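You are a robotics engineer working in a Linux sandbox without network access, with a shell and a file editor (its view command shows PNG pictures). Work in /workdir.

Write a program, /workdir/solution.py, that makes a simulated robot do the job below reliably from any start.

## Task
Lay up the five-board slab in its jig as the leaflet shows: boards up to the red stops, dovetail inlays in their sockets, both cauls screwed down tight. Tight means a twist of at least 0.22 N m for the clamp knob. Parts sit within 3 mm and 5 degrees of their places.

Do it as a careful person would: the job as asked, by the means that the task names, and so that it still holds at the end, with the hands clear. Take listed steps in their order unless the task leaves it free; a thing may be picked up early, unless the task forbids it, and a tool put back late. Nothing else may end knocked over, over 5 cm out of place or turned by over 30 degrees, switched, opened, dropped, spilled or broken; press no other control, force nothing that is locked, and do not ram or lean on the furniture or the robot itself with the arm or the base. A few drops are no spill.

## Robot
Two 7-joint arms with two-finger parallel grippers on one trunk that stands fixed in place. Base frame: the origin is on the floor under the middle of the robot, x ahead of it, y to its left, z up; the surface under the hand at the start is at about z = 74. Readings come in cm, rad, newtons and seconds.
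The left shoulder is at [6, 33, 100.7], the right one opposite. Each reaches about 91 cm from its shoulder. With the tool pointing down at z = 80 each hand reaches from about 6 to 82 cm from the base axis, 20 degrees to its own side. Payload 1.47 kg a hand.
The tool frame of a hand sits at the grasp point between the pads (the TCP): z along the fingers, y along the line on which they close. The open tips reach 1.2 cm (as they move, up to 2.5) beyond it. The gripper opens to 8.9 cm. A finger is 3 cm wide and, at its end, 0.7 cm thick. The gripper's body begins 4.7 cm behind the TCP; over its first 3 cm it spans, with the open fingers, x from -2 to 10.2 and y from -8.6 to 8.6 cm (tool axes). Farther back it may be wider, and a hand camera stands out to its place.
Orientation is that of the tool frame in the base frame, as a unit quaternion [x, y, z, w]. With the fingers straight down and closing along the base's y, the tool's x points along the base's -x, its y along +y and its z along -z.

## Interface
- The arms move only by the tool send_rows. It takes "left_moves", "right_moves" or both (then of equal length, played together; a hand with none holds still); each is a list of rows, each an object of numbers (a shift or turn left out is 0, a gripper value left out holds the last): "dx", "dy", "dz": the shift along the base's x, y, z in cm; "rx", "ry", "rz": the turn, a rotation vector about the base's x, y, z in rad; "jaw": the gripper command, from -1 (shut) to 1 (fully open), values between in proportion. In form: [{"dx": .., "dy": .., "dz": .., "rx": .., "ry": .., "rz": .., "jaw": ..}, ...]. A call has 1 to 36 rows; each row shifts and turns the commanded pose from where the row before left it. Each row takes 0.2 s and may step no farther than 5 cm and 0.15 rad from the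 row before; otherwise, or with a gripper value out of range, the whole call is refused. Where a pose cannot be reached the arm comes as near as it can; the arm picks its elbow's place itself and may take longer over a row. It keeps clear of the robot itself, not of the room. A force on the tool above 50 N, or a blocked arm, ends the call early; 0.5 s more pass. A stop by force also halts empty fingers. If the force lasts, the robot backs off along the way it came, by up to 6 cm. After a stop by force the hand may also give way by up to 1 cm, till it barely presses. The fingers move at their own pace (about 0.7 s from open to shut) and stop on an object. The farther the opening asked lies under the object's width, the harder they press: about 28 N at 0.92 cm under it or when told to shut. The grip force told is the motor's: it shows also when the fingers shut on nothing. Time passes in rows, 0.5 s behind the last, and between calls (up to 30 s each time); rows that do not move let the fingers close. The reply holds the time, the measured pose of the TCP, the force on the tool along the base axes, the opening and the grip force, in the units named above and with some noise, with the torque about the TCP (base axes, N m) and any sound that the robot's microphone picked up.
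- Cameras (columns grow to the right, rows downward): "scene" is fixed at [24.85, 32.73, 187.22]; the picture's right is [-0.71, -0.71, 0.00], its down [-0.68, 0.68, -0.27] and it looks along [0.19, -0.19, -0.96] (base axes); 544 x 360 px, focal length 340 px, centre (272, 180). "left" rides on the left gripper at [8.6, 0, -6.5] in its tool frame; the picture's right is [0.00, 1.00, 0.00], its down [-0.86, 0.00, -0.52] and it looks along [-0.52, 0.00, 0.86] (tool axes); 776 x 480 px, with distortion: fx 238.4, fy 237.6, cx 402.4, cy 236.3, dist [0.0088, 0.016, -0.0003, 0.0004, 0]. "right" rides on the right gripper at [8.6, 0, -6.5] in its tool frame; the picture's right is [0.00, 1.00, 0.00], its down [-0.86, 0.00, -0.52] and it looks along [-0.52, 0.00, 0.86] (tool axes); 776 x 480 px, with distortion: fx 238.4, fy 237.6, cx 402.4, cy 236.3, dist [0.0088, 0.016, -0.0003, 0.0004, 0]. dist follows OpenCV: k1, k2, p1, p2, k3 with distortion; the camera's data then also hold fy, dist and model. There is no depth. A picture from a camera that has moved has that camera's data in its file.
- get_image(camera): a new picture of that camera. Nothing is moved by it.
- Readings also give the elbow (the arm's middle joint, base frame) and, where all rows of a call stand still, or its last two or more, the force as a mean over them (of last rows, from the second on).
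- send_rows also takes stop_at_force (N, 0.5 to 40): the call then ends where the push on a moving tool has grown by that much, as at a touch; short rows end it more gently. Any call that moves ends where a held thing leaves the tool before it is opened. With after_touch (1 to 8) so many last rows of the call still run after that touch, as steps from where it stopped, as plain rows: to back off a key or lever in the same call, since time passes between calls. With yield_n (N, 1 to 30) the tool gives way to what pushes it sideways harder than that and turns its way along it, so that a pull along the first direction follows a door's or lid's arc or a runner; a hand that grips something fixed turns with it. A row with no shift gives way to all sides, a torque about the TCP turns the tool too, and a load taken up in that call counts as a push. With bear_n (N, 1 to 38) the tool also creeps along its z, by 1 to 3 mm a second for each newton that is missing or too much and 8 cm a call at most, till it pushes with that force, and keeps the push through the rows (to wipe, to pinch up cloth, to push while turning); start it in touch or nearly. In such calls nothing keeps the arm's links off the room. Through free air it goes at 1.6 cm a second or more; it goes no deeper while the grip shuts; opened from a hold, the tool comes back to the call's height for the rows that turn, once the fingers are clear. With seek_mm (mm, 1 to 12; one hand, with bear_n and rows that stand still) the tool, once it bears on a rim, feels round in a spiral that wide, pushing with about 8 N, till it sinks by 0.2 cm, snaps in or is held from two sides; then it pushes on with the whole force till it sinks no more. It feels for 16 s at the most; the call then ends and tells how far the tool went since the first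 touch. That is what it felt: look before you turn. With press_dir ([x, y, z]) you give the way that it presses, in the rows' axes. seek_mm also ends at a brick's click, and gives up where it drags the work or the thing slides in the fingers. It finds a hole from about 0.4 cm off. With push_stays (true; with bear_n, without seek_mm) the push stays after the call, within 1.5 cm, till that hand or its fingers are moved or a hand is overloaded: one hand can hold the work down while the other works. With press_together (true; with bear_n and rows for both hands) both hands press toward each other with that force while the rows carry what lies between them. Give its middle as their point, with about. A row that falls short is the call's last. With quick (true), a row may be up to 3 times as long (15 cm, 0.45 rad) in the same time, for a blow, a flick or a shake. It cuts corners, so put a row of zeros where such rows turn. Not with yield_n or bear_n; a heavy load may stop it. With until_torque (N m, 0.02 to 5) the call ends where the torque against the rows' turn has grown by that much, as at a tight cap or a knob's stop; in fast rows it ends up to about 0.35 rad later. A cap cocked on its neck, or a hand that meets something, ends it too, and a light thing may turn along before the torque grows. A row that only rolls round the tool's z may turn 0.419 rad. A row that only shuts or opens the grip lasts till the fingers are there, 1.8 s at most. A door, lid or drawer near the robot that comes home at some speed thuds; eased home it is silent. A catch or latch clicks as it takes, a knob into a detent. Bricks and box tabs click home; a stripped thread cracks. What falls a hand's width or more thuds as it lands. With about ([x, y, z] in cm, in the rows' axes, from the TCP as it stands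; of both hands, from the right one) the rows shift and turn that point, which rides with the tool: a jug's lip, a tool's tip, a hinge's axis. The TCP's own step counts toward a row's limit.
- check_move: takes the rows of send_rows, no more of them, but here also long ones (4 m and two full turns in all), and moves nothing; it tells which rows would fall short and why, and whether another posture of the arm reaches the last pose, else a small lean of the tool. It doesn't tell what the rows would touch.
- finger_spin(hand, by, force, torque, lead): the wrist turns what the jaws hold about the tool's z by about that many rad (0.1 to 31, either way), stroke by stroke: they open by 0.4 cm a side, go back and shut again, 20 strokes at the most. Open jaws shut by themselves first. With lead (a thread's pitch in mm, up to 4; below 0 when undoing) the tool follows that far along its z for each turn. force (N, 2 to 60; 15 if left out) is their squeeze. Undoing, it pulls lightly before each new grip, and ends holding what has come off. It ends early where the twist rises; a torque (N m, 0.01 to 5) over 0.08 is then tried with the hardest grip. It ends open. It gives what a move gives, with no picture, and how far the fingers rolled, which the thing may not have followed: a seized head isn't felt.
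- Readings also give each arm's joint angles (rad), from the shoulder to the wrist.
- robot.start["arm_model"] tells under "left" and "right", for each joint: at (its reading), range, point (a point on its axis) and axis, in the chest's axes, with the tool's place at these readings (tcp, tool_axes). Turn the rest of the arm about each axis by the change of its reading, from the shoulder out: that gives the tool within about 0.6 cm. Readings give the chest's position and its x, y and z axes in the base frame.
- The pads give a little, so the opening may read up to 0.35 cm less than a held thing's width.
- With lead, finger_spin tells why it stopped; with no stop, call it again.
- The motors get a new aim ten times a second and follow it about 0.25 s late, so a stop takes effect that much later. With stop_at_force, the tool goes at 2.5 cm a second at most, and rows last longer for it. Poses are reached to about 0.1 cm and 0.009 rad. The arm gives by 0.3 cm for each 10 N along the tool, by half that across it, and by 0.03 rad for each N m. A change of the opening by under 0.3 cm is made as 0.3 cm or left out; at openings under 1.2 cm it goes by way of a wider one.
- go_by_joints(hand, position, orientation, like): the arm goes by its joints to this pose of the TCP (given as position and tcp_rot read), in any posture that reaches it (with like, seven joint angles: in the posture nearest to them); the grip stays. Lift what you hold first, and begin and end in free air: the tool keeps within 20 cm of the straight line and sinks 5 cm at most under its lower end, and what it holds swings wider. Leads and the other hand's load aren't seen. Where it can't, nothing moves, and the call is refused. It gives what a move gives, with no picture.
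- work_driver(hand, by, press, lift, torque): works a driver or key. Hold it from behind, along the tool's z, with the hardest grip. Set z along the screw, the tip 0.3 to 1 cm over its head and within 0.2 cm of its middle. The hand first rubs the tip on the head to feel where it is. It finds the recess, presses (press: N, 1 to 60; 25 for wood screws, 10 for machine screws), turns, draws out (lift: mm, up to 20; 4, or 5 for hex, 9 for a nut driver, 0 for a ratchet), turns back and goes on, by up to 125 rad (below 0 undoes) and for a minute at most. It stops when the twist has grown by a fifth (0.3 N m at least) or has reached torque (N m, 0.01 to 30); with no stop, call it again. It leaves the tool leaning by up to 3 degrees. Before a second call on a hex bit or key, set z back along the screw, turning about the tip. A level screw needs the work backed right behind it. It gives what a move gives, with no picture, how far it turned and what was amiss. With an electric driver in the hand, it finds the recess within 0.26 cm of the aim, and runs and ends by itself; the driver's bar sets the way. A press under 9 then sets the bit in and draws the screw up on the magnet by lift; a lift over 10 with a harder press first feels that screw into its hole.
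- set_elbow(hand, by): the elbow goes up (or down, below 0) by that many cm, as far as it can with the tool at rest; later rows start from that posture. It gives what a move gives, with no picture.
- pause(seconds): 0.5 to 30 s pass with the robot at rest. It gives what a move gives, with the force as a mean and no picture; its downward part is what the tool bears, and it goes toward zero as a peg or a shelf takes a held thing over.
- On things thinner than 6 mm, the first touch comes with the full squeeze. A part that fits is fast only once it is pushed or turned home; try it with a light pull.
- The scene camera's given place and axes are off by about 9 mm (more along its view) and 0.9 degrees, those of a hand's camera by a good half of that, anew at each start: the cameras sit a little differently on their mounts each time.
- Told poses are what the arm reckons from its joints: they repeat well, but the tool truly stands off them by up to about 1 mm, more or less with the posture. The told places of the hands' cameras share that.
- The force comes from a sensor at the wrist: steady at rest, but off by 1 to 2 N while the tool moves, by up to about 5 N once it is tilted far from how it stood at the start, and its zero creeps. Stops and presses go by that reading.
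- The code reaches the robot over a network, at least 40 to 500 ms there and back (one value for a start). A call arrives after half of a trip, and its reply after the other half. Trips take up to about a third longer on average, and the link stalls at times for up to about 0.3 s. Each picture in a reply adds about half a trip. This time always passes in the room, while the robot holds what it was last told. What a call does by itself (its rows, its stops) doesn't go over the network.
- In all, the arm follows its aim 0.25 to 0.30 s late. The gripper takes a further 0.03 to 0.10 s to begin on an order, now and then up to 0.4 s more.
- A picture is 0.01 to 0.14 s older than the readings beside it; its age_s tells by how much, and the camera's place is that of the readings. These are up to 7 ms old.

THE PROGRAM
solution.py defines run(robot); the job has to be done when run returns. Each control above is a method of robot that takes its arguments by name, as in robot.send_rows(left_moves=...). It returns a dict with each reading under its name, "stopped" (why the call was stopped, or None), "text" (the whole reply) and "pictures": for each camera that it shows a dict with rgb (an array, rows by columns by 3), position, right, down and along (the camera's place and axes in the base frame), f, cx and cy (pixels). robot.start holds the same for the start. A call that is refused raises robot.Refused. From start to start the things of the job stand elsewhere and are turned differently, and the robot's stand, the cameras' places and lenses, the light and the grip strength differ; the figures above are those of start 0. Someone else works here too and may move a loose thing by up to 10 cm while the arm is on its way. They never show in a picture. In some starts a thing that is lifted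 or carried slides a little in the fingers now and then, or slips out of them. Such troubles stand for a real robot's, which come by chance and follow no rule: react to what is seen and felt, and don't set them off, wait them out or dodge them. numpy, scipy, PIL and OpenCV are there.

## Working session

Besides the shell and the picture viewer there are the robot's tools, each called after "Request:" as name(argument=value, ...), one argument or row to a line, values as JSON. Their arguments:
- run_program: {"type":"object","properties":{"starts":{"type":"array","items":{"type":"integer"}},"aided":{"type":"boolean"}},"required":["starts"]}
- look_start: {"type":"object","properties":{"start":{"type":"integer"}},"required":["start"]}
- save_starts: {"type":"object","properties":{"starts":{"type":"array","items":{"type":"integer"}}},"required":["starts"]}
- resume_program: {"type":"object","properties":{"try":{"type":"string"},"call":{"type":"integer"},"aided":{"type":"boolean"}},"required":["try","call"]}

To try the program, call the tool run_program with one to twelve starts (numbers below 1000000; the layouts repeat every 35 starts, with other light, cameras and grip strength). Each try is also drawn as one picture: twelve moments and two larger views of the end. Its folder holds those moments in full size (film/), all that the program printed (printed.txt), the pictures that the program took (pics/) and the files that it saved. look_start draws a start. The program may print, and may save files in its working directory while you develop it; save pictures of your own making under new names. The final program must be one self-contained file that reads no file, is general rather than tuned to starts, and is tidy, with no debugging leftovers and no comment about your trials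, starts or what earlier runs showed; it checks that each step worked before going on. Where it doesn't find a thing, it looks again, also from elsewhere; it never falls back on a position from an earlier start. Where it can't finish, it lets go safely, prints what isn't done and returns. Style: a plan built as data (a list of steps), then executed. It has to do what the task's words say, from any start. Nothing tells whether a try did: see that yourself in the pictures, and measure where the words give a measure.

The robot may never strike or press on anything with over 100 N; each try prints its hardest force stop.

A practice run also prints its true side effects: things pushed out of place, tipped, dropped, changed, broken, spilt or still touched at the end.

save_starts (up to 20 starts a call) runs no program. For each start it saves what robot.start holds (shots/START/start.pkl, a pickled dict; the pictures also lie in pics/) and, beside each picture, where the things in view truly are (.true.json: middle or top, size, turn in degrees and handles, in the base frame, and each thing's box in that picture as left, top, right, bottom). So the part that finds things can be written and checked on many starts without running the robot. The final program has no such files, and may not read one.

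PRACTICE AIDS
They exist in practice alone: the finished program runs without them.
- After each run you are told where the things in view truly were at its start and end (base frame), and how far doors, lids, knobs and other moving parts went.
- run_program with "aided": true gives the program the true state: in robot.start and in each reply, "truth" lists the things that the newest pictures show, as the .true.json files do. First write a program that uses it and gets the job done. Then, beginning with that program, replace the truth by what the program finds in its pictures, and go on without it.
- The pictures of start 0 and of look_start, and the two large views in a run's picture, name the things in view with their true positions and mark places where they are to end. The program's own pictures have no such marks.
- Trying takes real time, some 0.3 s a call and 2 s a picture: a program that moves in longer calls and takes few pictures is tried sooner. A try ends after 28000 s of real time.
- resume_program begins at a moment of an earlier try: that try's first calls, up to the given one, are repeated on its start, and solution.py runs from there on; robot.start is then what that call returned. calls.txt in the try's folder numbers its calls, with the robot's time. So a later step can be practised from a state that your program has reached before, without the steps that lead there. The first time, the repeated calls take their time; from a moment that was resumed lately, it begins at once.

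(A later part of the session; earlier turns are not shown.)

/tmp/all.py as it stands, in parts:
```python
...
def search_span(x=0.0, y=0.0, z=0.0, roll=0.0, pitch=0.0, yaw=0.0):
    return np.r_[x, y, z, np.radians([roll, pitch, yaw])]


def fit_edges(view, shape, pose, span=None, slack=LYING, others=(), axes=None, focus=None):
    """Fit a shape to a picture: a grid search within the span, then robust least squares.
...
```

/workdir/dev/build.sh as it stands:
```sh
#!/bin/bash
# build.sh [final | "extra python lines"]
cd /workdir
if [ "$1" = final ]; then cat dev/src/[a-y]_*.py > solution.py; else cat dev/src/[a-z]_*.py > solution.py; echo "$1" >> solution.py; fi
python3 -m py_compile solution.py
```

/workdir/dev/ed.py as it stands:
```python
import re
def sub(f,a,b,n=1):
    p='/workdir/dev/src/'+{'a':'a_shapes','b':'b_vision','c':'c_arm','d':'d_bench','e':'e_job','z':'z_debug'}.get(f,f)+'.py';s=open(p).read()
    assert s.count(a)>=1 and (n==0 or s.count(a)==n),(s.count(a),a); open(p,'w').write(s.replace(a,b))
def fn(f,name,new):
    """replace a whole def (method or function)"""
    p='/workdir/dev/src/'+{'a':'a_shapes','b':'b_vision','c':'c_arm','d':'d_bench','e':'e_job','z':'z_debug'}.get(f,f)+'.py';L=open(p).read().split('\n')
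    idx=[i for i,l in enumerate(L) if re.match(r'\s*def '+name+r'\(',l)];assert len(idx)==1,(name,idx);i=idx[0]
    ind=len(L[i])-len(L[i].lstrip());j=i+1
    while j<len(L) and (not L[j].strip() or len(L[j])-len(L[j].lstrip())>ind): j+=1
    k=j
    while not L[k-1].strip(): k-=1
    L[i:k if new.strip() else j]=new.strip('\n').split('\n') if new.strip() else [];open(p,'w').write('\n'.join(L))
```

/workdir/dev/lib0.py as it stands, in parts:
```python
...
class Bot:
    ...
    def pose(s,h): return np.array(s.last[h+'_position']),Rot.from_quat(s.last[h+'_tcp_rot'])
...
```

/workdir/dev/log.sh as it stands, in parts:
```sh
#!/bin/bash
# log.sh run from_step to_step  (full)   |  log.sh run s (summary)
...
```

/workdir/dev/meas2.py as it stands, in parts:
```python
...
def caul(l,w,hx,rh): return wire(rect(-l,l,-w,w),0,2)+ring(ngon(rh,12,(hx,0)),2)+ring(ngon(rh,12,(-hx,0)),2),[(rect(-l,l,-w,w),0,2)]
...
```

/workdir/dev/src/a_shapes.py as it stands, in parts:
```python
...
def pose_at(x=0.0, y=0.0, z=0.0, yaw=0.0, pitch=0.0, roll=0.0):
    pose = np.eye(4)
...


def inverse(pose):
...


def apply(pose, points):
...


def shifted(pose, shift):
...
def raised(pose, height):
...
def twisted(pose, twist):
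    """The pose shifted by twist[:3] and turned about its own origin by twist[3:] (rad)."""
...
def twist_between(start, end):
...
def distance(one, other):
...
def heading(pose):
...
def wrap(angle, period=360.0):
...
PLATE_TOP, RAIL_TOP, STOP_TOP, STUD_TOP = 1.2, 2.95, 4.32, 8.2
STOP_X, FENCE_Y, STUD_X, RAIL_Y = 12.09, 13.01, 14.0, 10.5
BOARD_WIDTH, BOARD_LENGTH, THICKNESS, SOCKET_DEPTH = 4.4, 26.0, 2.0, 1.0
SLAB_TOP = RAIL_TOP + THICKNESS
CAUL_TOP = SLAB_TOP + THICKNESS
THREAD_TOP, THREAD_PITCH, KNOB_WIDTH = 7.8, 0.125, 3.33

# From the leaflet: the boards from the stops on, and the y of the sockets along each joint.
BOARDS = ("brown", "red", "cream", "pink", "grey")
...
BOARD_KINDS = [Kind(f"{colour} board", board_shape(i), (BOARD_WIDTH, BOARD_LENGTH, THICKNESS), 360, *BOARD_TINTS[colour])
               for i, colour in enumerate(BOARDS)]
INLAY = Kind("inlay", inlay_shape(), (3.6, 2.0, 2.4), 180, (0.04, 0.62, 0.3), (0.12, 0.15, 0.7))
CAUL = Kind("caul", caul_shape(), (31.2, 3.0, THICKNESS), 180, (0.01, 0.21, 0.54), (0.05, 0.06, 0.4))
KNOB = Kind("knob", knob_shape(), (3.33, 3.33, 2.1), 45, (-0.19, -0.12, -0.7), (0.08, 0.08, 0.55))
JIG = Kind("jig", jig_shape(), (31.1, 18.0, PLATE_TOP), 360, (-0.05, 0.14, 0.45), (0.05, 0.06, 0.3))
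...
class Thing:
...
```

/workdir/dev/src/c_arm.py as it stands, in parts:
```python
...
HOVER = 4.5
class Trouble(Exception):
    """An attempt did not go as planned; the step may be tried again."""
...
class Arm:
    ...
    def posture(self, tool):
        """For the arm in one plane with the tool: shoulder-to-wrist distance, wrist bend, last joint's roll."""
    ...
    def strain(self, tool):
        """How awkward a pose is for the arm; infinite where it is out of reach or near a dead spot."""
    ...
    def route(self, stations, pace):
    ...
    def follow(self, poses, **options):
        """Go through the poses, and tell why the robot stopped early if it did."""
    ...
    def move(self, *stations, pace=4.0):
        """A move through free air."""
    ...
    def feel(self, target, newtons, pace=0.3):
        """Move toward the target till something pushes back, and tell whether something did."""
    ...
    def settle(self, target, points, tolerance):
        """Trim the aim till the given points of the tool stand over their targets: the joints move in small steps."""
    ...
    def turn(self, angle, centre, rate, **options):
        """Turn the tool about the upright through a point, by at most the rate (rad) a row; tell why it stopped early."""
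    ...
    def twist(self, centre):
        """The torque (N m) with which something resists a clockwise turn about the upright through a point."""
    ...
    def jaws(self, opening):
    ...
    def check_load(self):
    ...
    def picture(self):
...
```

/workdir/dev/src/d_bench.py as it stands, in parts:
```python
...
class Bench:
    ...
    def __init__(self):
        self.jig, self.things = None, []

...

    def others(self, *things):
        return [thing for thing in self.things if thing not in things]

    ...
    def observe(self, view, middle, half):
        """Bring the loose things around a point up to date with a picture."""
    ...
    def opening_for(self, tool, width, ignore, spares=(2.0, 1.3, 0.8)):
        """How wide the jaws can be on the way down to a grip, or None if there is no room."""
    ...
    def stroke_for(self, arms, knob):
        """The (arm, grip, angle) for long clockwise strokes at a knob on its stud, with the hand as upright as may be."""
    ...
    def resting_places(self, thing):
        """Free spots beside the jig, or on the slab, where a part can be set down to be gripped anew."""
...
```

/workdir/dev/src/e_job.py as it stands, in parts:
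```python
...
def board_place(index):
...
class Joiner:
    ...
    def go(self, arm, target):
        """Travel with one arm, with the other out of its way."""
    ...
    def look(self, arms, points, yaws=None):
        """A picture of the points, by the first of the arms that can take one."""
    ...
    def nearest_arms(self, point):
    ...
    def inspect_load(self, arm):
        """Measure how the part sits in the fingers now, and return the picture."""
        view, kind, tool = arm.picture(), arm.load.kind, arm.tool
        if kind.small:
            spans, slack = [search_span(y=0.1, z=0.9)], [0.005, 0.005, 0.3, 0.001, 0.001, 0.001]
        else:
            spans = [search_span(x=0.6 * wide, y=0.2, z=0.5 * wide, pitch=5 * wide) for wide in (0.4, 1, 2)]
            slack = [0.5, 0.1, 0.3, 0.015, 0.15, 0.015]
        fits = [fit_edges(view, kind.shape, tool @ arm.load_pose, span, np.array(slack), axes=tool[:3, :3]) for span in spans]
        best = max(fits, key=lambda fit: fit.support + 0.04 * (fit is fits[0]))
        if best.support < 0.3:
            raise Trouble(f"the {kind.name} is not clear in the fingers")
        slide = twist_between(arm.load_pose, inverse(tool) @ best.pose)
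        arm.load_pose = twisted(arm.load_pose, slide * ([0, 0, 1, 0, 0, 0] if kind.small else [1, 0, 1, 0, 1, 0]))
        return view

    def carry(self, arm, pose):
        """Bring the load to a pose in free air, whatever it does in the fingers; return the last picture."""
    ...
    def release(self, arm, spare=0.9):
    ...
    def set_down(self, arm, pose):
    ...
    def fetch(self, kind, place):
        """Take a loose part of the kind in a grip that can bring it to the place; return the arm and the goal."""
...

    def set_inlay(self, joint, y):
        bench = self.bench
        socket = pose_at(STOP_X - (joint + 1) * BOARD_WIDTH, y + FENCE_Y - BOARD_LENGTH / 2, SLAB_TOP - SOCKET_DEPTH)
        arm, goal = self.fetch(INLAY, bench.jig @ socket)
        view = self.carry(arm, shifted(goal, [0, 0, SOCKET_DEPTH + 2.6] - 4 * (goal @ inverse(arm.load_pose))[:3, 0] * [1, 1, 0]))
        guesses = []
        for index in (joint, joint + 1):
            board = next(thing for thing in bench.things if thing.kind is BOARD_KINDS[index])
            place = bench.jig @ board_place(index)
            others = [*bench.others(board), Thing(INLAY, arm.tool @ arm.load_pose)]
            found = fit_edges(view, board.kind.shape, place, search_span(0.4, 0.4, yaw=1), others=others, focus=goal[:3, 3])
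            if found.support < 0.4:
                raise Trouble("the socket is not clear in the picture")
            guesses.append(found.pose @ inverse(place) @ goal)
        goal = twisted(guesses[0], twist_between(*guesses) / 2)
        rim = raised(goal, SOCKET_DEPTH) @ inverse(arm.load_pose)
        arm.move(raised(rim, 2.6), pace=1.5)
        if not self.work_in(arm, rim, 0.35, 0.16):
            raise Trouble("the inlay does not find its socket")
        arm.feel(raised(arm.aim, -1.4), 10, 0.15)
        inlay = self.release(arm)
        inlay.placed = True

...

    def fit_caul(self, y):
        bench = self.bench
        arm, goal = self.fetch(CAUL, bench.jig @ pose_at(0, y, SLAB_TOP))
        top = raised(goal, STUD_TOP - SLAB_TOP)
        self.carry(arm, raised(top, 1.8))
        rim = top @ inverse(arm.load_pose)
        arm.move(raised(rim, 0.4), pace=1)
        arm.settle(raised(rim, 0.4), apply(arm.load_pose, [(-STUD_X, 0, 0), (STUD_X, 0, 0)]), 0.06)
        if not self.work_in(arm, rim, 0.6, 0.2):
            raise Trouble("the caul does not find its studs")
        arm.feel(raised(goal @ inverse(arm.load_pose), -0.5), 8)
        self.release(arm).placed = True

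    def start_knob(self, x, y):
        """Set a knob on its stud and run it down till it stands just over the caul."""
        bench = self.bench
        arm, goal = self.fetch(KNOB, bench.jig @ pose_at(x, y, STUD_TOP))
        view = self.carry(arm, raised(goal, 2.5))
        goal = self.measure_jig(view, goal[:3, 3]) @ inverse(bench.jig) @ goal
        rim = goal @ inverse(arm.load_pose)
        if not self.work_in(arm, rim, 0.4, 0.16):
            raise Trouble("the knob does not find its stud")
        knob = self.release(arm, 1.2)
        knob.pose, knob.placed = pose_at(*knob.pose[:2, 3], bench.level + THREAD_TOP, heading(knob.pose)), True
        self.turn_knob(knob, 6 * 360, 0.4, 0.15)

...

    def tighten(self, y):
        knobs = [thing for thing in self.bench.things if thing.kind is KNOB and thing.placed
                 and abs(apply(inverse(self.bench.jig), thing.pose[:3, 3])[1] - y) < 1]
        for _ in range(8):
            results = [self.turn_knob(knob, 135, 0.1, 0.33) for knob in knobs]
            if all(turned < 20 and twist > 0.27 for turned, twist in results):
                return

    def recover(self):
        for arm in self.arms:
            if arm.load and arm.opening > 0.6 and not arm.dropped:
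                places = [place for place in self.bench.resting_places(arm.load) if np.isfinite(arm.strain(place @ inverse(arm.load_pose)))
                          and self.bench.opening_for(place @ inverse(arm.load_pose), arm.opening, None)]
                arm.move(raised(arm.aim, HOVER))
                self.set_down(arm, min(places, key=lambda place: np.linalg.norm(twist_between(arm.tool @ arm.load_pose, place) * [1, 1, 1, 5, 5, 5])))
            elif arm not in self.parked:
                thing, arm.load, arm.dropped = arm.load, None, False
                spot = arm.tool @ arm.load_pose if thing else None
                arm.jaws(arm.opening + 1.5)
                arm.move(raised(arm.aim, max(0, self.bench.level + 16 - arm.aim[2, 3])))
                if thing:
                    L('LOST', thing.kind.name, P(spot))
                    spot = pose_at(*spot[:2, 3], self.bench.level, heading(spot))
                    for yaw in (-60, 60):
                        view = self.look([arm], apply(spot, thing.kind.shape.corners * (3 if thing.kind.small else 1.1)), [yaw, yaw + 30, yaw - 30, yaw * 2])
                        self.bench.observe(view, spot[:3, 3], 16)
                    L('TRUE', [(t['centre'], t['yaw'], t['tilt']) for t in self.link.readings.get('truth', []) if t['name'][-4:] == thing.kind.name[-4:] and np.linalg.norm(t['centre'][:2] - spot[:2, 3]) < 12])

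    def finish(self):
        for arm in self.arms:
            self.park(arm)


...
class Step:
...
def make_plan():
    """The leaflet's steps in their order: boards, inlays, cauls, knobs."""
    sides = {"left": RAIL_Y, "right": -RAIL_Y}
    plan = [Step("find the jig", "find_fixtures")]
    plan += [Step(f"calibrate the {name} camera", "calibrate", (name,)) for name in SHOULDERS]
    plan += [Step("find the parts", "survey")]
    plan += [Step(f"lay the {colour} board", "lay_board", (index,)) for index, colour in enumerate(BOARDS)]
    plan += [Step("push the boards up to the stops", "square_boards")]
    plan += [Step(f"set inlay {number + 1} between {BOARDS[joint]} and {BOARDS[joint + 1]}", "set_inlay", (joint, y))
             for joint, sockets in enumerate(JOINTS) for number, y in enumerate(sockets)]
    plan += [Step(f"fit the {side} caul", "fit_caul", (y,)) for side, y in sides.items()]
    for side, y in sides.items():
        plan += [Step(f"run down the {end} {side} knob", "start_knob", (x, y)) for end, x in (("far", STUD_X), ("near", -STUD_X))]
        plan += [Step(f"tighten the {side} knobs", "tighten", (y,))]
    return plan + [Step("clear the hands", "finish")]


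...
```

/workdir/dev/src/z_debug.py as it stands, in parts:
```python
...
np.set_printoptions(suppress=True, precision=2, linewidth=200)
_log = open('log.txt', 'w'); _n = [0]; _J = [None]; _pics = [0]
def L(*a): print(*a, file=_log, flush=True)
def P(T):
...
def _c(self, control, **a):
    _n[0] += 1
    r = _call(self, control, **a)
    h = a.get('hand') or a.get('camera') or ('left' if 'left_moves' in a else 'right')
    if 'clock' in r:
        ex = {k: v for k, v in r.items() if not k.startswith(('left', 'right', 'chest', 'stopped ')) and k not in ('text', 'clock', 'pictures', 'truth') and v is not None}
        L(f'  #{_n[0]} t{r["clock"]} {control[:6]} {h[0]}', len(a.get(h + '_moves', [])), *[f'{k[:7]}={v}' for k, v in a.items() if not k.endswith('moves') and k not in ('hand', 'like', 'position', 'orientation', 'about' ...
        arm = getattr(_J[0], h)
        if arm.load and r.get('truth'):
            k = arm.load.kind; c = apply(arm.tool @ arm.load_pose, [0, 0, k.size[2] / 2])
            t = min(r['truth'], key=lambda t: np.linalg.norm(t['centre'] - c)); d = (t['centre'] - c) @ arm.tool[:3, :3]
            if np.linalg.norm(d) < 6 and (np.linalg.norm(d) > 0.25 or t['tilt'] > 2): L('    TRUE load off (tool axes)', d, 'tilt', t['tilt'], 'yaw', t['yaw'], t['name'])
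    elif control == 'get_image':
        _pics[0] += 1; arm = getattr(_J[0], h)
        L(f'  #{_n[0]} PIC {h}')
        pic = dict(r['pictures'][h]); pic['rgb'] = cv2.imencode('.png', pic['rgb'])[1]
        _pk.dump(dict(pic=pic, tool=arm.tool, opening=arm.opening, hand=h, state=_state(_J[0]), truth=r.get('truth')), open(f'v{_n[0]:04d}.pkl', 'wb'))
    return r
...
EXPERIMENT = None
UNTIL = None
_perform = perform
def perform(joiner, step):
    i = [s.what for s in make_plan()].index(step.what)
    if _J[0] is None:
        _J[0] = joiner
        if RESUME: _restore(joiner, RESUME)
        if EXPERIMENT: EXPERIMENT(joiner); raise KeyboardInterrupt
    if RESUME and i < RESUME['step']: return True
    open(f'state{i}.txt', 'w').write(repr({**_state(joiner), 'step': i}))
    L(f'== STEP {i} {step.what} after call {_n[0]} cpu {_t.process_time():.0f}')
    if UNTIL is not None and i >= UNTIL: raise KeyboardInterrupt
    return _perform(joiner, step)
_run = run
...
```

```bash
cd /workdir; dev/log.sh 013 s 160| tail -n +9; dev/log.sh 013 19 19 | sed -n '10,45p'
```

```text
== STEP 19 run down the far left knob after call 239 cpu 1
 > pick left knob (33.75 -28.90 74.02|0.1 -0.0 0.0) grip (0.00 0.00 2.97|-90.0 0.0 0.0) exact True load (0.03 -0.00 3.01|-90.0 0.0 0.2)
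 > inspect_load (0.03 -0.00 2.88|-90.0 0.0 0.2)
 > release knob in jig (14.06 10.55 7.83|45.3 0.2 0.1)
   stroke 270 twist 0.021 [([45.5, 20.5, 80.0], -90.0, 0), ([59.5, 20.5, 82.7], -21.0, 0)]
   stroke 270 twist -0.029 [([45.5, 20.5, 80.0], -90.0, 0), ([59.5, 20.5, 82.6], 69.0, 0)]
   stroke 270 twist -0.039 [([45.5, 20.5, 80.0], -90.0, 0), ([59.5, 20.5, 82.5], 158.0, 0)]
   stroke 270 twist 0.010 [([45.5, 20.5, 80.0], -90.0, 0), ([59.5, 20.5, 82.4], -112.0, 0)]
   stroke 270 twist 0.011 [([45.5, 20.5, 80.0], -90.0, 0), ([59.5, 20.5, 82.3], -22.0, 0)]
   stroke 270 twist 0.032 [([45.5, 20.5, 80.0], -90.0, 0), ([59.5, 20.5, 82.2], 68.0, 0)]
   stroke 270 twist -0.029 [([45.5, 20.5, 80.0], -90.0, 0), ([59.5, 20.5, 82.1], 157.0, 0)]
   stroke 270 twist 0.052 [([45.5, 20.5, 80.0], -90.0, 0), ([59.5, 20.5, 82.0], -113.0, 0)]
== STEP 20 run down the near left knob after call 300 cpu 2
 > pick right knob (55.74 -40.18 74.01|15.4 0.0 0.0) grip (0.00 0.00 2.97|45.0 0.0 0.0) exact True load (0.09 -0.00 2.95|45.0 0.0 0.0)
 > inspect_load (0.09 -0.00 3.02|45.0 0.0 0.0)
 > release knob in jig (-14.03 10.50 7.83|90.2 0.2 -0.2)
   stroke 225 twist 0.028 [([45.5, 20.5, 80.0], -90.0, 0), ([59.5, 20.5, 82.0], -113.0, 0)]
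   stroke 225 twist 0.009 [([45.5, 20.5, 80.0], -90.0, 0), ([59.5, 20.5, 82.0], -113.0, 0)]
   stroke 225 twist 0.030 [([45.5, 20.5, 80.0], -90.0, 0), ([59.5, 20.5, 82.0], -113.0, 0)]
   stroke 225 twist 0.038 [([45.5, 20.5, 80.0], -90.0, 0), ([59.5, 20.5, 82.0], -113.0, 0)]
   stroke 225 twist 0.033 [([45.5, 20.5, 80.0], -90.0, 0), ([59.5, 20.5, 82.0], -113.0, 0)]
   stroke 225 twist 0.030 [([45.5, 20.5, 80.0], -90.0, 0), ([59.5, 20.5, 82.0], -113.0, 0)]
   stroke 225 twist 0.009 [([45.5, 20.5, 80.0], -90.0, 0), ([59.5, 20.5, 82.0], -113.0, 0)]
   stroke 225 twist 0.031 [([45.5, 20.5, 80.0], -90.0, 0), ([59.5, 20.5, 82.0], -113.0, 0)]
   stroke 225 twist 0.017 [([45.5, 20.5, 80.0], -90.0, 0), ([59.5, 20.5, 82.0], -113.0, 0)]
   stroke 132.78596493461066 twist -0.162 [([45.5, 20.6, 80.0], -90.0, 0), ([59.5, 20.5, 82.0], -113.0, 0)]
== STEP 21 tighten the left knobs after call 369 cpu 2
   stroke 33.137451920199524 twist -0.131 [([45.5, 20.6, 80.0], -90.0, 0), ([59.5, 20.5, 82.0], -146.0, 0)]
   stroke 0.9947037541660393 twist -0.119 [([45.5, 20.6, 80.0], -90.0, 0), ([59.5, 20.5, 82.0], -146.0, 0)]
   stroke 1.9502453061825094 twist -0.240 [([45.5, 20.6, 80.0], -90.0, 0), ([59.5, 20.5, 82.0], -148.0, 0)]
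   stroke 0.891735120259483 twist -0.262 [([45.5, 20.6, 80.0], -90.0, 0), ([59.5, 20.5, 82.0], -148.0, 0)]
   stroke 1.0563796221451867 twist -0.291 [([45.5, 20.6, 80.0], -90.0, 0), ([59.5, 20.5, 82.0], -149.0, 0)]
   stroke 0.7290176218555189 twist -0.477 [([45.5, 20.6, 80.0], -90.0, 0), ([59.5, 20.5, 82.0], -149.0, 0)]
   stroke 5.758949611717469 twist -0.449 [([45.5, 20.6, 80.0], -90.0, 0), ([59.5, 20.5, 82.0], -154.0, 0)]
   stroke 0.9726657650533781 twist -0.399 [([45.5, 20.6, 80.0], -90.0, 0), ([59.5, 20.5, 82.0], -154.0, 0)]
   stroke 0.8934535694182273 twist -0.361 [([45.5, 20.6, 80.0], -90.0, 0), ([59.5, 20.5, 82.0], -155.0, 0)]
   stroke 1.1340119304671958 twist -0.409 [([45.5, 20.6, 80.0], -90.0, 0), ([59.5, 20.5, 82.0], -155.0, 0)]
   stroke 0.7301036836448418 twist -0.450 [([45.5, 20.6, 80.0], -90.0, 0), ([59.5, 20.5, 82.0], -156.0, 0)]
   stroke 1.5410425300555914 twist -0.329 [([45.5, 20.6, 80.0], -90.0, 0), ([59.5, 20.5, 82.0], -156.0, 0)]
   stroke 1.2178841670254315 twist -0.580 [([45.5, 20.6, 80.0], -90.0, 0), ([59.5, 20.5, 82.0], -157.0, 0)]
   stroke 0.9719927881928498 twist -0.441 [([45.5, 20.6, 80.0], -90.0, 0), ([59.5, 20.5, 82.0], -157.0, 0)]
   stroke 0.766277055497369 twist -0.441 [([45.5, 20.6, 80.0], -90.0, 0), ([59.5, 20.5, 82.0], -158.0, 0)]
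   stroke 1.2170955093946816 twist -0.499 [([45.5, 20.6, 80.0], -90.0, 0), ([59.5, 20.5, 82.0], -158.0, 0)]
== STEP 22 run down the far right knob after call 465 cpu 3
real 408 s, cpu 3, pics 8
  #248 l 5 (33.75 -28.85 81.48|-89.8 -0.2 -0.0) F [-0.3, -0.3, -0.3] Tz 0.01 w 3.36 
 > pick left knob (33.75 -28.90 74.02|0.1 -0.0 0.0) grip (0.00 0.00 2.97|-90.0 0.0 0.0) exact True load (0.03 -0.00 3.01|-90.0 0.0 0.2)
  #249 l 31 (59.49 20.63 87.74|-45.0 -0.6 0.1) F [-0.6, -0.5, -0.5] Tz 0.01 w 3.36 
  #250 l 1 (59.48 20.59 87.74|-45.0 -0.6 0.1) F [-0.39, -0.3, -0.45] Tz 0.0 w 3.36 
  #251 PIC left
    fit inspect_load seen 0.72 sup 0.77 [-0.01 -0.    0.13] [ 0. -0.  0.]
 > inspect_load (0.03 -0.00 2.88|-90.0 0.0 0.2)
    fit measure_jig seen 0.17 sup 0.60 [ 0.16 -0.03  0.  ] [ 0.  -0.   0.4]
  #252 l 5 (59.56 20.59 85.32|-44.8 -0.1 0.0) F [-1.6, -0.4, 0.3] Tz 0.0 w 3.36 
  #253 l 1 (59.57 20.61 85.34|-44.8 -0.1 0.1) F [-0.7, -0.1, -0.3] Tz 0.0 w 3.36 
  #254 l 1 (59.59 20.61 85.44|-44.8 -0.1 0.1) F [-0.5, 0.0, -0.6] Tz 0.01 w 3.36 
  #255 l 1 (59.48 20.65 85.54|-44.8 -0.2 -0.3) F [-0.2, -0.4, -0.5] Tz 0.01 w 3.36 
  #256 l 1 (59.47 20.61 85.30|-44.8 -0.2 -0.4) F [-0.3, -0.1, -0.3] Tz 0.0 w 3.36 
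  #257 l 6 (59.48 20.60 84.72|-44.8 -0.1 -0.2) F [-0.5, -0.1, 0.1] Tz 0.01 w 3.36 
  #258 l 1 (59.50 20.62 84.62|-44.8 -0.1 -0.2) F [-0.36, -0.21, -0.24] Tz 0.01 w 4.52 
  #259 l 5 (59.53 20.59 89.16|-44.8 -0.1 -0.2) F [-0.4, -0.3, -0.4] Tz 0.01 w 4.56 
 > release knob in jig (14.06 10.55 7.83|45.3 0.2 0.1)
  #260 l 25 (59.49 20.58 89.14|135.2 0.2 0.2) F [-0.2, -0.3, -0.1] Tz 0.01 w 4.56 
  #261 l 5 (59.47 20.66 84.67|135.4 0.0 0.0) F [-0.2, -0.2, -0.1] Tz 0.0 w 4.56 
  #262 l 1 (59.47 20.61 84.70|135.3 0.1 -0.0) F [-0.47, -0.34, -0.23] Tz 0.0 w 3.32 
  #263 l 12 until_t=0.15 (59.50 20.47 84.66|-134.8 0.0 0.3) F [1.5, -3.3, -0.3] Tz 0.02 w 3.32 
   stroke 270 twist 0.021 [([45.5, 20.5, 80.0], -90.0, 0), ([59.5, 20.5, 82.7], -21.0, 0)]
  #264 l 1 (59.53 20.61 84.71|-134.5 -0.0 0.1) F [-0.16, -0.85, -0.91] Tz 0.0 w 4.52 
  #265 l 12 (59.55 20.55 84.73|135.6 0.0 0.0) F [-0.1, -0.3, -0.2] Tz 0.01 w 4.52 
  #266 l 1 (59.53 20.53 84.63|135.5 0.0 0.0) F [-0.4, -0.2, -0.5] Tz 0.0 w 4.52 
  #267 l 1 (59.51 20.54 84.62|135.3 0.0 0.0) F [-0.67, -0.48, -0.21] Tz -0.03 w 3.32 
  #268 l 12 until_t=0.15 (59.53 20.51 84.52|-134.6 -0.0 0.1) F [1.1, -0.8, -0.4] Tz -0.03 w 3.32 
   stroke 270 twist -0.029 [([45.5, 20.5, 80.0], -90.0, 0), ([59.5, 20.5, 82.6], 69.0, 0)]
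  #269 l 1 (59.55 20.56 84.61|-134.6 -0.0 0.1) F [-0.19, -0.4, -1.19] Tz 0.0 w 4.52 
  #270 l 12 (59.59 20.55 84.63|135.6 0.1 -0.0) F [-0.1, -0.1, -0.5] Tz 0.01 w 4.52 
  #271 l 1 (59.57 20.54 84.46|135.3 0.1 -0.0) F [-0.5, -0.6, -0.4] Tz 0.02 w 4.52 
  #272 l 1 (59.54 20.53 84.45|135.3 0.1 -0.0) F [-0.55, -0.46, -0.25] Tz -0.02 w 3.32 
  #273 l 12 until_t=0.15 (59.55 20.51 84.40|-135.0 0.0 0.3) F [1.3, -0.5, -0.4] Tz -0.02 w 3.32 
   stroke 270 twist -0.039 [([45.5, 20.5, 80.0], -90.0, 0), ([59.5, 20.5, 82.5], 158.0, 0)]
  #274 l 1 (59.53 20.59 84.49|-135.0 0.0 0.3) F [-0.17, -0.48, -1.24] Tz 0.0 w 4.52 
  #275 l 12 (59.56 20.59 84.53|135.5 0.1 -0.0) F [-0.8, -0.2, -0.4] Tz 0.0 w 4.52 
```

```bash
cd /workdir; dev/log.sh 013 c 365 396 400 | grep -v stroke | grep -B1 -A1 until_t | sed 's/{.stopped.: "stopped in//' | cut -c1-260 | head -24
```

```text
  #366 l 1 (31.55 20.55 84.00|90.3 0.1 -0.2) F [2.89, -0.02, -0.45] Tz 0.01 w 3.32 
  #367 l 6 until_t=0.15 (31.58 20.48 83.95|-42.7 -0.3 -0.0) F [-1.1, -0.5, 0.9] Tz -0.15 w 3.32 {'stopped': 'stopped in row 6 (left hand): the torque grew by the amount asked; the commanded pose is now the measured one'}
  #368 l 1 (31.59 20.48 83.96|-42.6 -0.3 -0.0) F [-0.12, -0.4, -0.52] Tz 0.0 w 4.52 
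--
  #372 l 1 (59.48 20.62 83.95|135.5 -0.0 -0.1) F [1.26, 0.44, -0.41] Tz -0.02 w 3.32 
  #373 l 24 until_t=0.33 (59.53 20.66 83.93|102.1 0.1 -0.4) F [1.3, 1.1, -0.5] Tz -0.12 w 3.32 {'stopped': 'stopped in row 7 (left hand): the torque grew by the amount asked; the commanded pose is now the measured one'}
  #374 l 1 (59.53 20.68 83.95|102.7 0.1 -0.4) F [0.07, -0.09, -0.39] Tz 0.02 w 4.52 
--
  #378 l 1 (31.57 20.63 84.00|92.8 -0.1 -0.1) F [3.78, 1.5, -0.39] Tz 0.14 w 3.32 
  #379 l 24 until_t=0.33 (31.57 20.63 83.99|91.3 0.0 -0.2) F [0.3, 0.7, -0.5] Tz -0.11 w 3.32 {'stopped': 'stopped in row 2 (left hand): the torque grew by the amount asked; the commanded pose is now the measured one'}
  #380 l 1 (31.57 20.63 83.99|91.9 0.0 -0.2) F [-0.17, -0.34, -0.48] Tz 0.01 w 4.52 
--
  #384 l 1 (59.56 20.55 83.99|102.3 0.1 -0.1) F [1.63, -0.42, -0.36] Tz -0.02 w 3.32 
  #385 l 24 until_t=0.33 (59.56 20.56 83.99|100.1 0.0 -0.3) F [1.9, 0.5, -0.4] Tz -0.22 w 3.32 {'stopped': 'stopped in row 2 (left hand): the torque grew by the amount asked; the commanded pose is now the measured one'}
  #386 l 1 (59.56 20.56 83.99|100.7 0.1 -0.2) F [-0.16, -0.2, -0.5] Tz 0.01 w 4.52 
--
  #390 l 1 (31.55 20.57 84.03|91.3 0.0 -0.2) F [2.67, 0.27, -0.19] Tz -0.09 w 3.32 
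  #391 l 24 until_t=0.33 (31.55 20.57 84.02|90.4 0.1 -0.1) F [3.0, -0.9, -0.3] Tz -0.25 w 3.32 {'stopped': 'stopped in row 2 (left hand): the torque grew by the amount asked; the commanded pose is now the measured one'}
  #392 l 1 (31.55 20.57 84.02|91.0 0.1 -0.1) F [-0.2, -0.42, -0.28] Tz 0.01 w 4.56 
```

```bash
cd /workdir
cat > /tmp/e.py <<'E'
exec(open('/workdir/dev/ed.py').read())
sub('e','''        arm.load_pose = twisted(arm.load_pose, slide * ([0, 0, 1, 0, 0, 0] if kind.small else [1, 0, 1, 0, 1, 0]))
''','''        arm.load_pose = twisted(arm.load_pose, slide * ([0, 0, slide[2] > 0.2, 0, 0, 0] if kind.small else [1, 0, 1, 0, 1, 0]))
''')
fn('e','work_in','''
    def take_aim(self, arm, over):
        """Hold the load over its place, drawn back for the camera to look down on that; return the picture and what may hide it."""
        tool = over @ inverse(arm.load_pose)
        shifts = [-back * tool[:3, 0] * [1, 1, 0] for back in ((6, 3, 0) if arm.load.kind.small else (0,))]
        shift = next((shift for shift in shifts if np.isfinite(arm.strain(shifted(tool, shift)))), shifts[-1])
        view = self.carry(arm, shifted(over, shift))
        load = Thing(arm.load.kind, arm.tool @ arm.load_pose)
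        arm.move(over @ inverse(arm.load_pose))
        return view, load

    def work_in(self, arm, rim, spots, depth):
        """Lower the load from its pose at a rim till the given spots of it are under that, feeling round if it catches."""
        for trial in range(12):
            aside = 0.2 * np.sqrt(trial / 11) * np.array([np.cos(2.4 * trial), np.sin(2.4 * trial), 0])
            tool = shifted(rim, aside) @ inverse(arm.load_pose)
            arm.move(raised(tool, 0.3), pace=1)
            arm.settle(raised(tool, 0.3), apply(arm.load_pose, spots), 0.04 * len(spots))
            arm.follow(arm.route([raised(arm.aim, tool[2, 3] - depth - arm.aim[2, 3])], 0.2))
            arm.check_load()
            if not arm.load.kind.small:
                self.inspect_load(arm)
            if rim[2, 3] - apply(arm.tool @ arm.load_pose, spots)[:, 2].max() > 0.55 * depth:
                return
            arm.move(raised(arm.aim, depth + 0.3))
        raise Trouble(f"the {arm.load.kind.name} catches and does not go in")

    def seat(self, arm, goal, newtons):
        """Press the load down into its place, let go, and see that it lies there."""
        kind = arm.load.kind
        arm.feel(raised(arm.aim, (goal @ inverse(arm.load_pose))[2, 3] - 0.9 - arm.aim[2, 3]), newtons, 0.2)
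        if abs((arm.tool @ arm.load_pose)[2, 3] - goal[2, 3]) > 0.4:
            raise Trouble(f"the {kind.name} does not go home")
        thing = self.release(arm)
        fit = fit_edges(arm.picture(), kind.shape, goal, search_span(0.6, 0.6), others=self.bench.others(thing))
        if fit.support < 0.45 or distance(fit.pose, goal) > 0.35:
            self.bench.lose(thing)
            raise Trouble(f"the {kind.name} is not seen in its place")
        thing.pose, thing.placed = goal, True
''')
fn('e','set_inlay','''
    def set_inlay(self, joint, y):
        bench = self.bench
        socket = pose_at(STOP_X - (joint + 1) * BOARD_WIDTH, y + FENCE_Y - BOARD_LENGTH / 2, SLAB_TOP - SOCKET_DEPTH)
        arm, goal = self.fetch(INLAY, bench.jig @ socket)
        view, load = self.take_aim(arm, raised(goal, SOCKET_DEPTH + 2.6))
        guesses = []
        for index in (joint, joint + 1):
            board = next(thing for thing in bench.things if thing.kind is BOARD_KINDS[index])
            place = bench.jig @ board_place(index)
            fit = fit_edges(view, board.kind.shape, place, search_span(0.4, 0.4, yaw=1), others=[*bench.others(board), load], focus=goal[:3, 3])
            if fit.support < 0.4:
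                raise Trouble("the socket is not clear in the picture")
            guesses.append(fit.pose @ inverse(place) @ goal)
        goal = twisted(guesses[0], twist_between(*guesses) / 2)
        self.work_in(arm, raised(goal, SOCKET_DEPTH), [(0, 0, 0)], 0.4)
        self.seat(arm, goal, 8)
''')
fn('e','measure_jig','''
    def aim_at_studs(self, arm, goal):
        """Bring the load over the studs, and return its goal as this arm's camera has it."""
        bench = self.bench
        view, load = self.take_aim(arm, raised(goal, bench.level + STUD_TOP + 1.8 - goal[2, 3]))
        fit = fit_edges(view, JIG.shape, bench.jig, search_span(0.3, 0.3, yaw=0.5), others=[*bench.things[1:], load],
                        focus=goal[:3, 3] if load.kind.small else None)
        return fit.pose @ inverse(bench.jig) @ goal if fit.support > 0.4 else goal
''')
fn('e','fit_caul','''
    def fit_caul(self, y):
        arm, goal = self.fetch(CAUL, self.bench.jig @ pose_at(0, y, SLAB_TOP))
        goal = self.aim_at_studs(arm, goal)
        self.work_in(arm, raised(goal, STUD_TOP - SLAB_TOP), [(-STUD_X, 0, 0), (STUD_X, 0, 0)], 0.7)
        self.seat(arm, goal, 6)
''')
fn('e','start_knob','''
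    def start_knob(self, x, y):
        """Set a knob on its stud and run it down till it stands just over the caul."""
        arm, goal = self.fetch(KNOB, self.bench.jig @ pose_at(x, y, STUD_TOP))
        self.work_in(arm, self.aim_at_studs(arm, goal), [(0, 0, 0)], STUD_TOP - THREAD_TOP)
        knob = self.release(arm, 1.2)
        knob.pose, knob.placed = pose_at(*knob.pose[:2, 3], self.bench.level + THREAD_TOP, heading(knob.pose)), True
        self.turn_knob(knob, 5.625 * 360, 0.4)
''')
fn('e','turn_knob','''
    def turn_knob(self, knob, most, rate):
        """Turn a knob clockwise, stroke by stroke, by an angle or till it is tight; tell whether it is."""
        arm, grip, stroke = self.bench.stroke_for(self.nearest_arms(knob.pose[:3, 3]), knob)
        self.go(arm, raised(knob.pose @ grip.tool, HOVER))
        arm.jaws(KNOB_WIDTH + 1.2)
        tight = False
        while most > 0 and not tight:
            start, centre, angle = knob.pose @ grip.tool, knob.pose[:3, 3], min(stroke, most)
            arm.move(start, pace=1.5)
            idle = arm.twist(centre)
            arm.jaws(0)
            if abs(arm.opening - KNOB_WIDTH) > 0.35:
                self.bench.lose(knob)
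                raise Trouble("the knob is not on its stud")
            if arm.turn(-angle, centre, rate, until_torque=0.2):
                for _ in range(12):
                    arm.turn(-0.7, centre, rate)
                    tight = arm.twist(centre) - idle > TIGHT
                    L('      twist %.3f' % (arm.twist(centre) - idle))
                    if tight:
                        break
                angle = (heading(start) - heading(arm.tool) + 10) % 360 - 10
            L('   stroke %.0f' % angle, tight, [(t['centre'], t['yaw'], t['tilt']) for t in self.link.readings.get('truth', []) if 'knob' in t['name'] and np.linalg.norm(t['centre'] - centre) < 3])
            arm.jaws(KNOB_WIDTH + 1.2)
            most -= max(angle, 5)
            knob.pose = knob.pose @ pose_at(z=-THREAD_PITCH * angle / 360, yaw=-wrap(angle, 45))
            if most > 0 and not tight:
                arm.turn(angle, centre, 0.4)
        arm.move(raised(arm.aim, HOVER), pace=2)
        return tight
''')
fn('e','tighten','''
    def tighten(self, y):
        """Tighten a caul's two knobs by turns, since one alone would lever the caul off the slab."""
        knobs = [thing for thing in self.bench.things if thing.kind is KNOB and thing.placed
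                 and abs(apply(inverse(self.bench.jig), thing.pose[:3, 3])[1] - y) < 1]
        in_a_row = 0
        for knob in knobs[::-1] * 16:
            in_a_row = in_a_row + 1 if self.turn_knob(knob, 90, 0.07) else 0
            if in_a_row == 3:
                return
        raise Trouble("the knobs do not get tight")
''')
sub('a','''THREAD_TOP, THREAD_PITCH, KNOB_WIDTH = 7.8, 0.125, 3.33
''','''THREAD_TOP, THREAD_PITCH, KNOB_WIDTH = 7.8, 0.125, 3.33
TIGHT = 0.33  # N m: half as much again as the job asks for
''')
sub('d','''    def others(self, *things):''','''    def lose(self, thing):
        """Note that a thing is no longer where it was thought to be, but probably near there."""
        self.things, thing.placed = self.others(thing), False
        self.lost.append(thing)

    def others(self, *things):''')
sub('d','self.jig, self.things = None, []','self.jig, self.things, self.lost = None, [], []')
sub('e','''    plan += [Step(f"fit the {side} caul"''','''    plan += [Step("push the slab up to the stops", "square_boards")]
    plan += [Step(f"fit the {side} caul"''')
fn('e','recover','''
    def recover(self):
        for arm in self.arms:
            if arm.load and arm.opening > 0.6 and not arm.dropped:
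                places = [place for place in self.bench.resting_places(arm.load) if np.isfinite(arm.strain(place @ inverse(arm.load_pose)))
                          and self.bench.opening_for(place @ inverse(arm.load_pose), arm.opening, None)]
                arm.move(raised(arm.aim, HOVER))
                self.set_down(arm, min(places, key=lambda place: np.linalg.norm(twist_between(arm.tool @ arm.load_pose, place) * [1, 1, 1, 5, 5, 5])))
            elif arm not in self.parked:
                if arm.load:
                    arm.load.pose = arm.tool @ arm.load_pose
                    self.bench.lose(arm.load)
                arm.load, arm.dropped = None, False
                arm.jaws(arm.opening + 1.5)
                arm.move(raised(arm.aim, max(0, self.bench.level + 16 - arm.aim[2, 3])))
        while self.bench.lost:
            thing = self.bench.lost.pop()
            L('LOST', thing.kind.name, P(thing.pose))
            spot = pose_at(*thing.pose[:2, 3], self.bench.level, heading(thing.pose))
            for yaw in (-70, 0, 70):
                view = self.look(self.nearest_arms(spot[:3, 3]), apply(spot, thing.kind.shape.corners * ([4, 5, 2] if thing.kind.small else 1.1)), [yaw, yaw + 30, yaw - 30, yaw * 2])
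                self.bench.observe(view, spot[:3, 3], 16)
            L('TRUE', [(t['centre'], t['yaw'], t['tilt']) for t in self.link.readings.get('truth', []) if t['name'][-4:] == thing.kind.name[-4:] and np.linalg.norm(t['centre'][:2] - spot[:2, 3]) < 12])
''')
sub('z',"""    return _perform(joiner, step)""","""    if ATTEMPTS: step.attempts = ATTEMPTS
    return _perform(joiner, step) or (CONTINUE and 'inlay' in step.what)""")
sub('z',"""UNTIL = None
""","""UNTIL = None
ATTEMPTS = CONTINUE = None
""")
sub('z',"""            if np.linalg.norm(d) < 6 and (np.linalg.norm(d) > 0.25 or t['tilt'] > 2): L(""","""            last, _off[0] = _off[0], d
            if np.linalg.norm(d) < 6 and (np.linalg.norm(d) > 0.3 or t['tilt'] > 2) and np.linalg.norm(d - last) > 0.2: L(""")
sub('z',"_pics = [0]\n","_pics = [0]; _off = [0]\n")
E
python3 /tmp/e.py; dev/build.sh "ATTEMPTS=3; CONTINUE=True"
```

```text
(no output)
```

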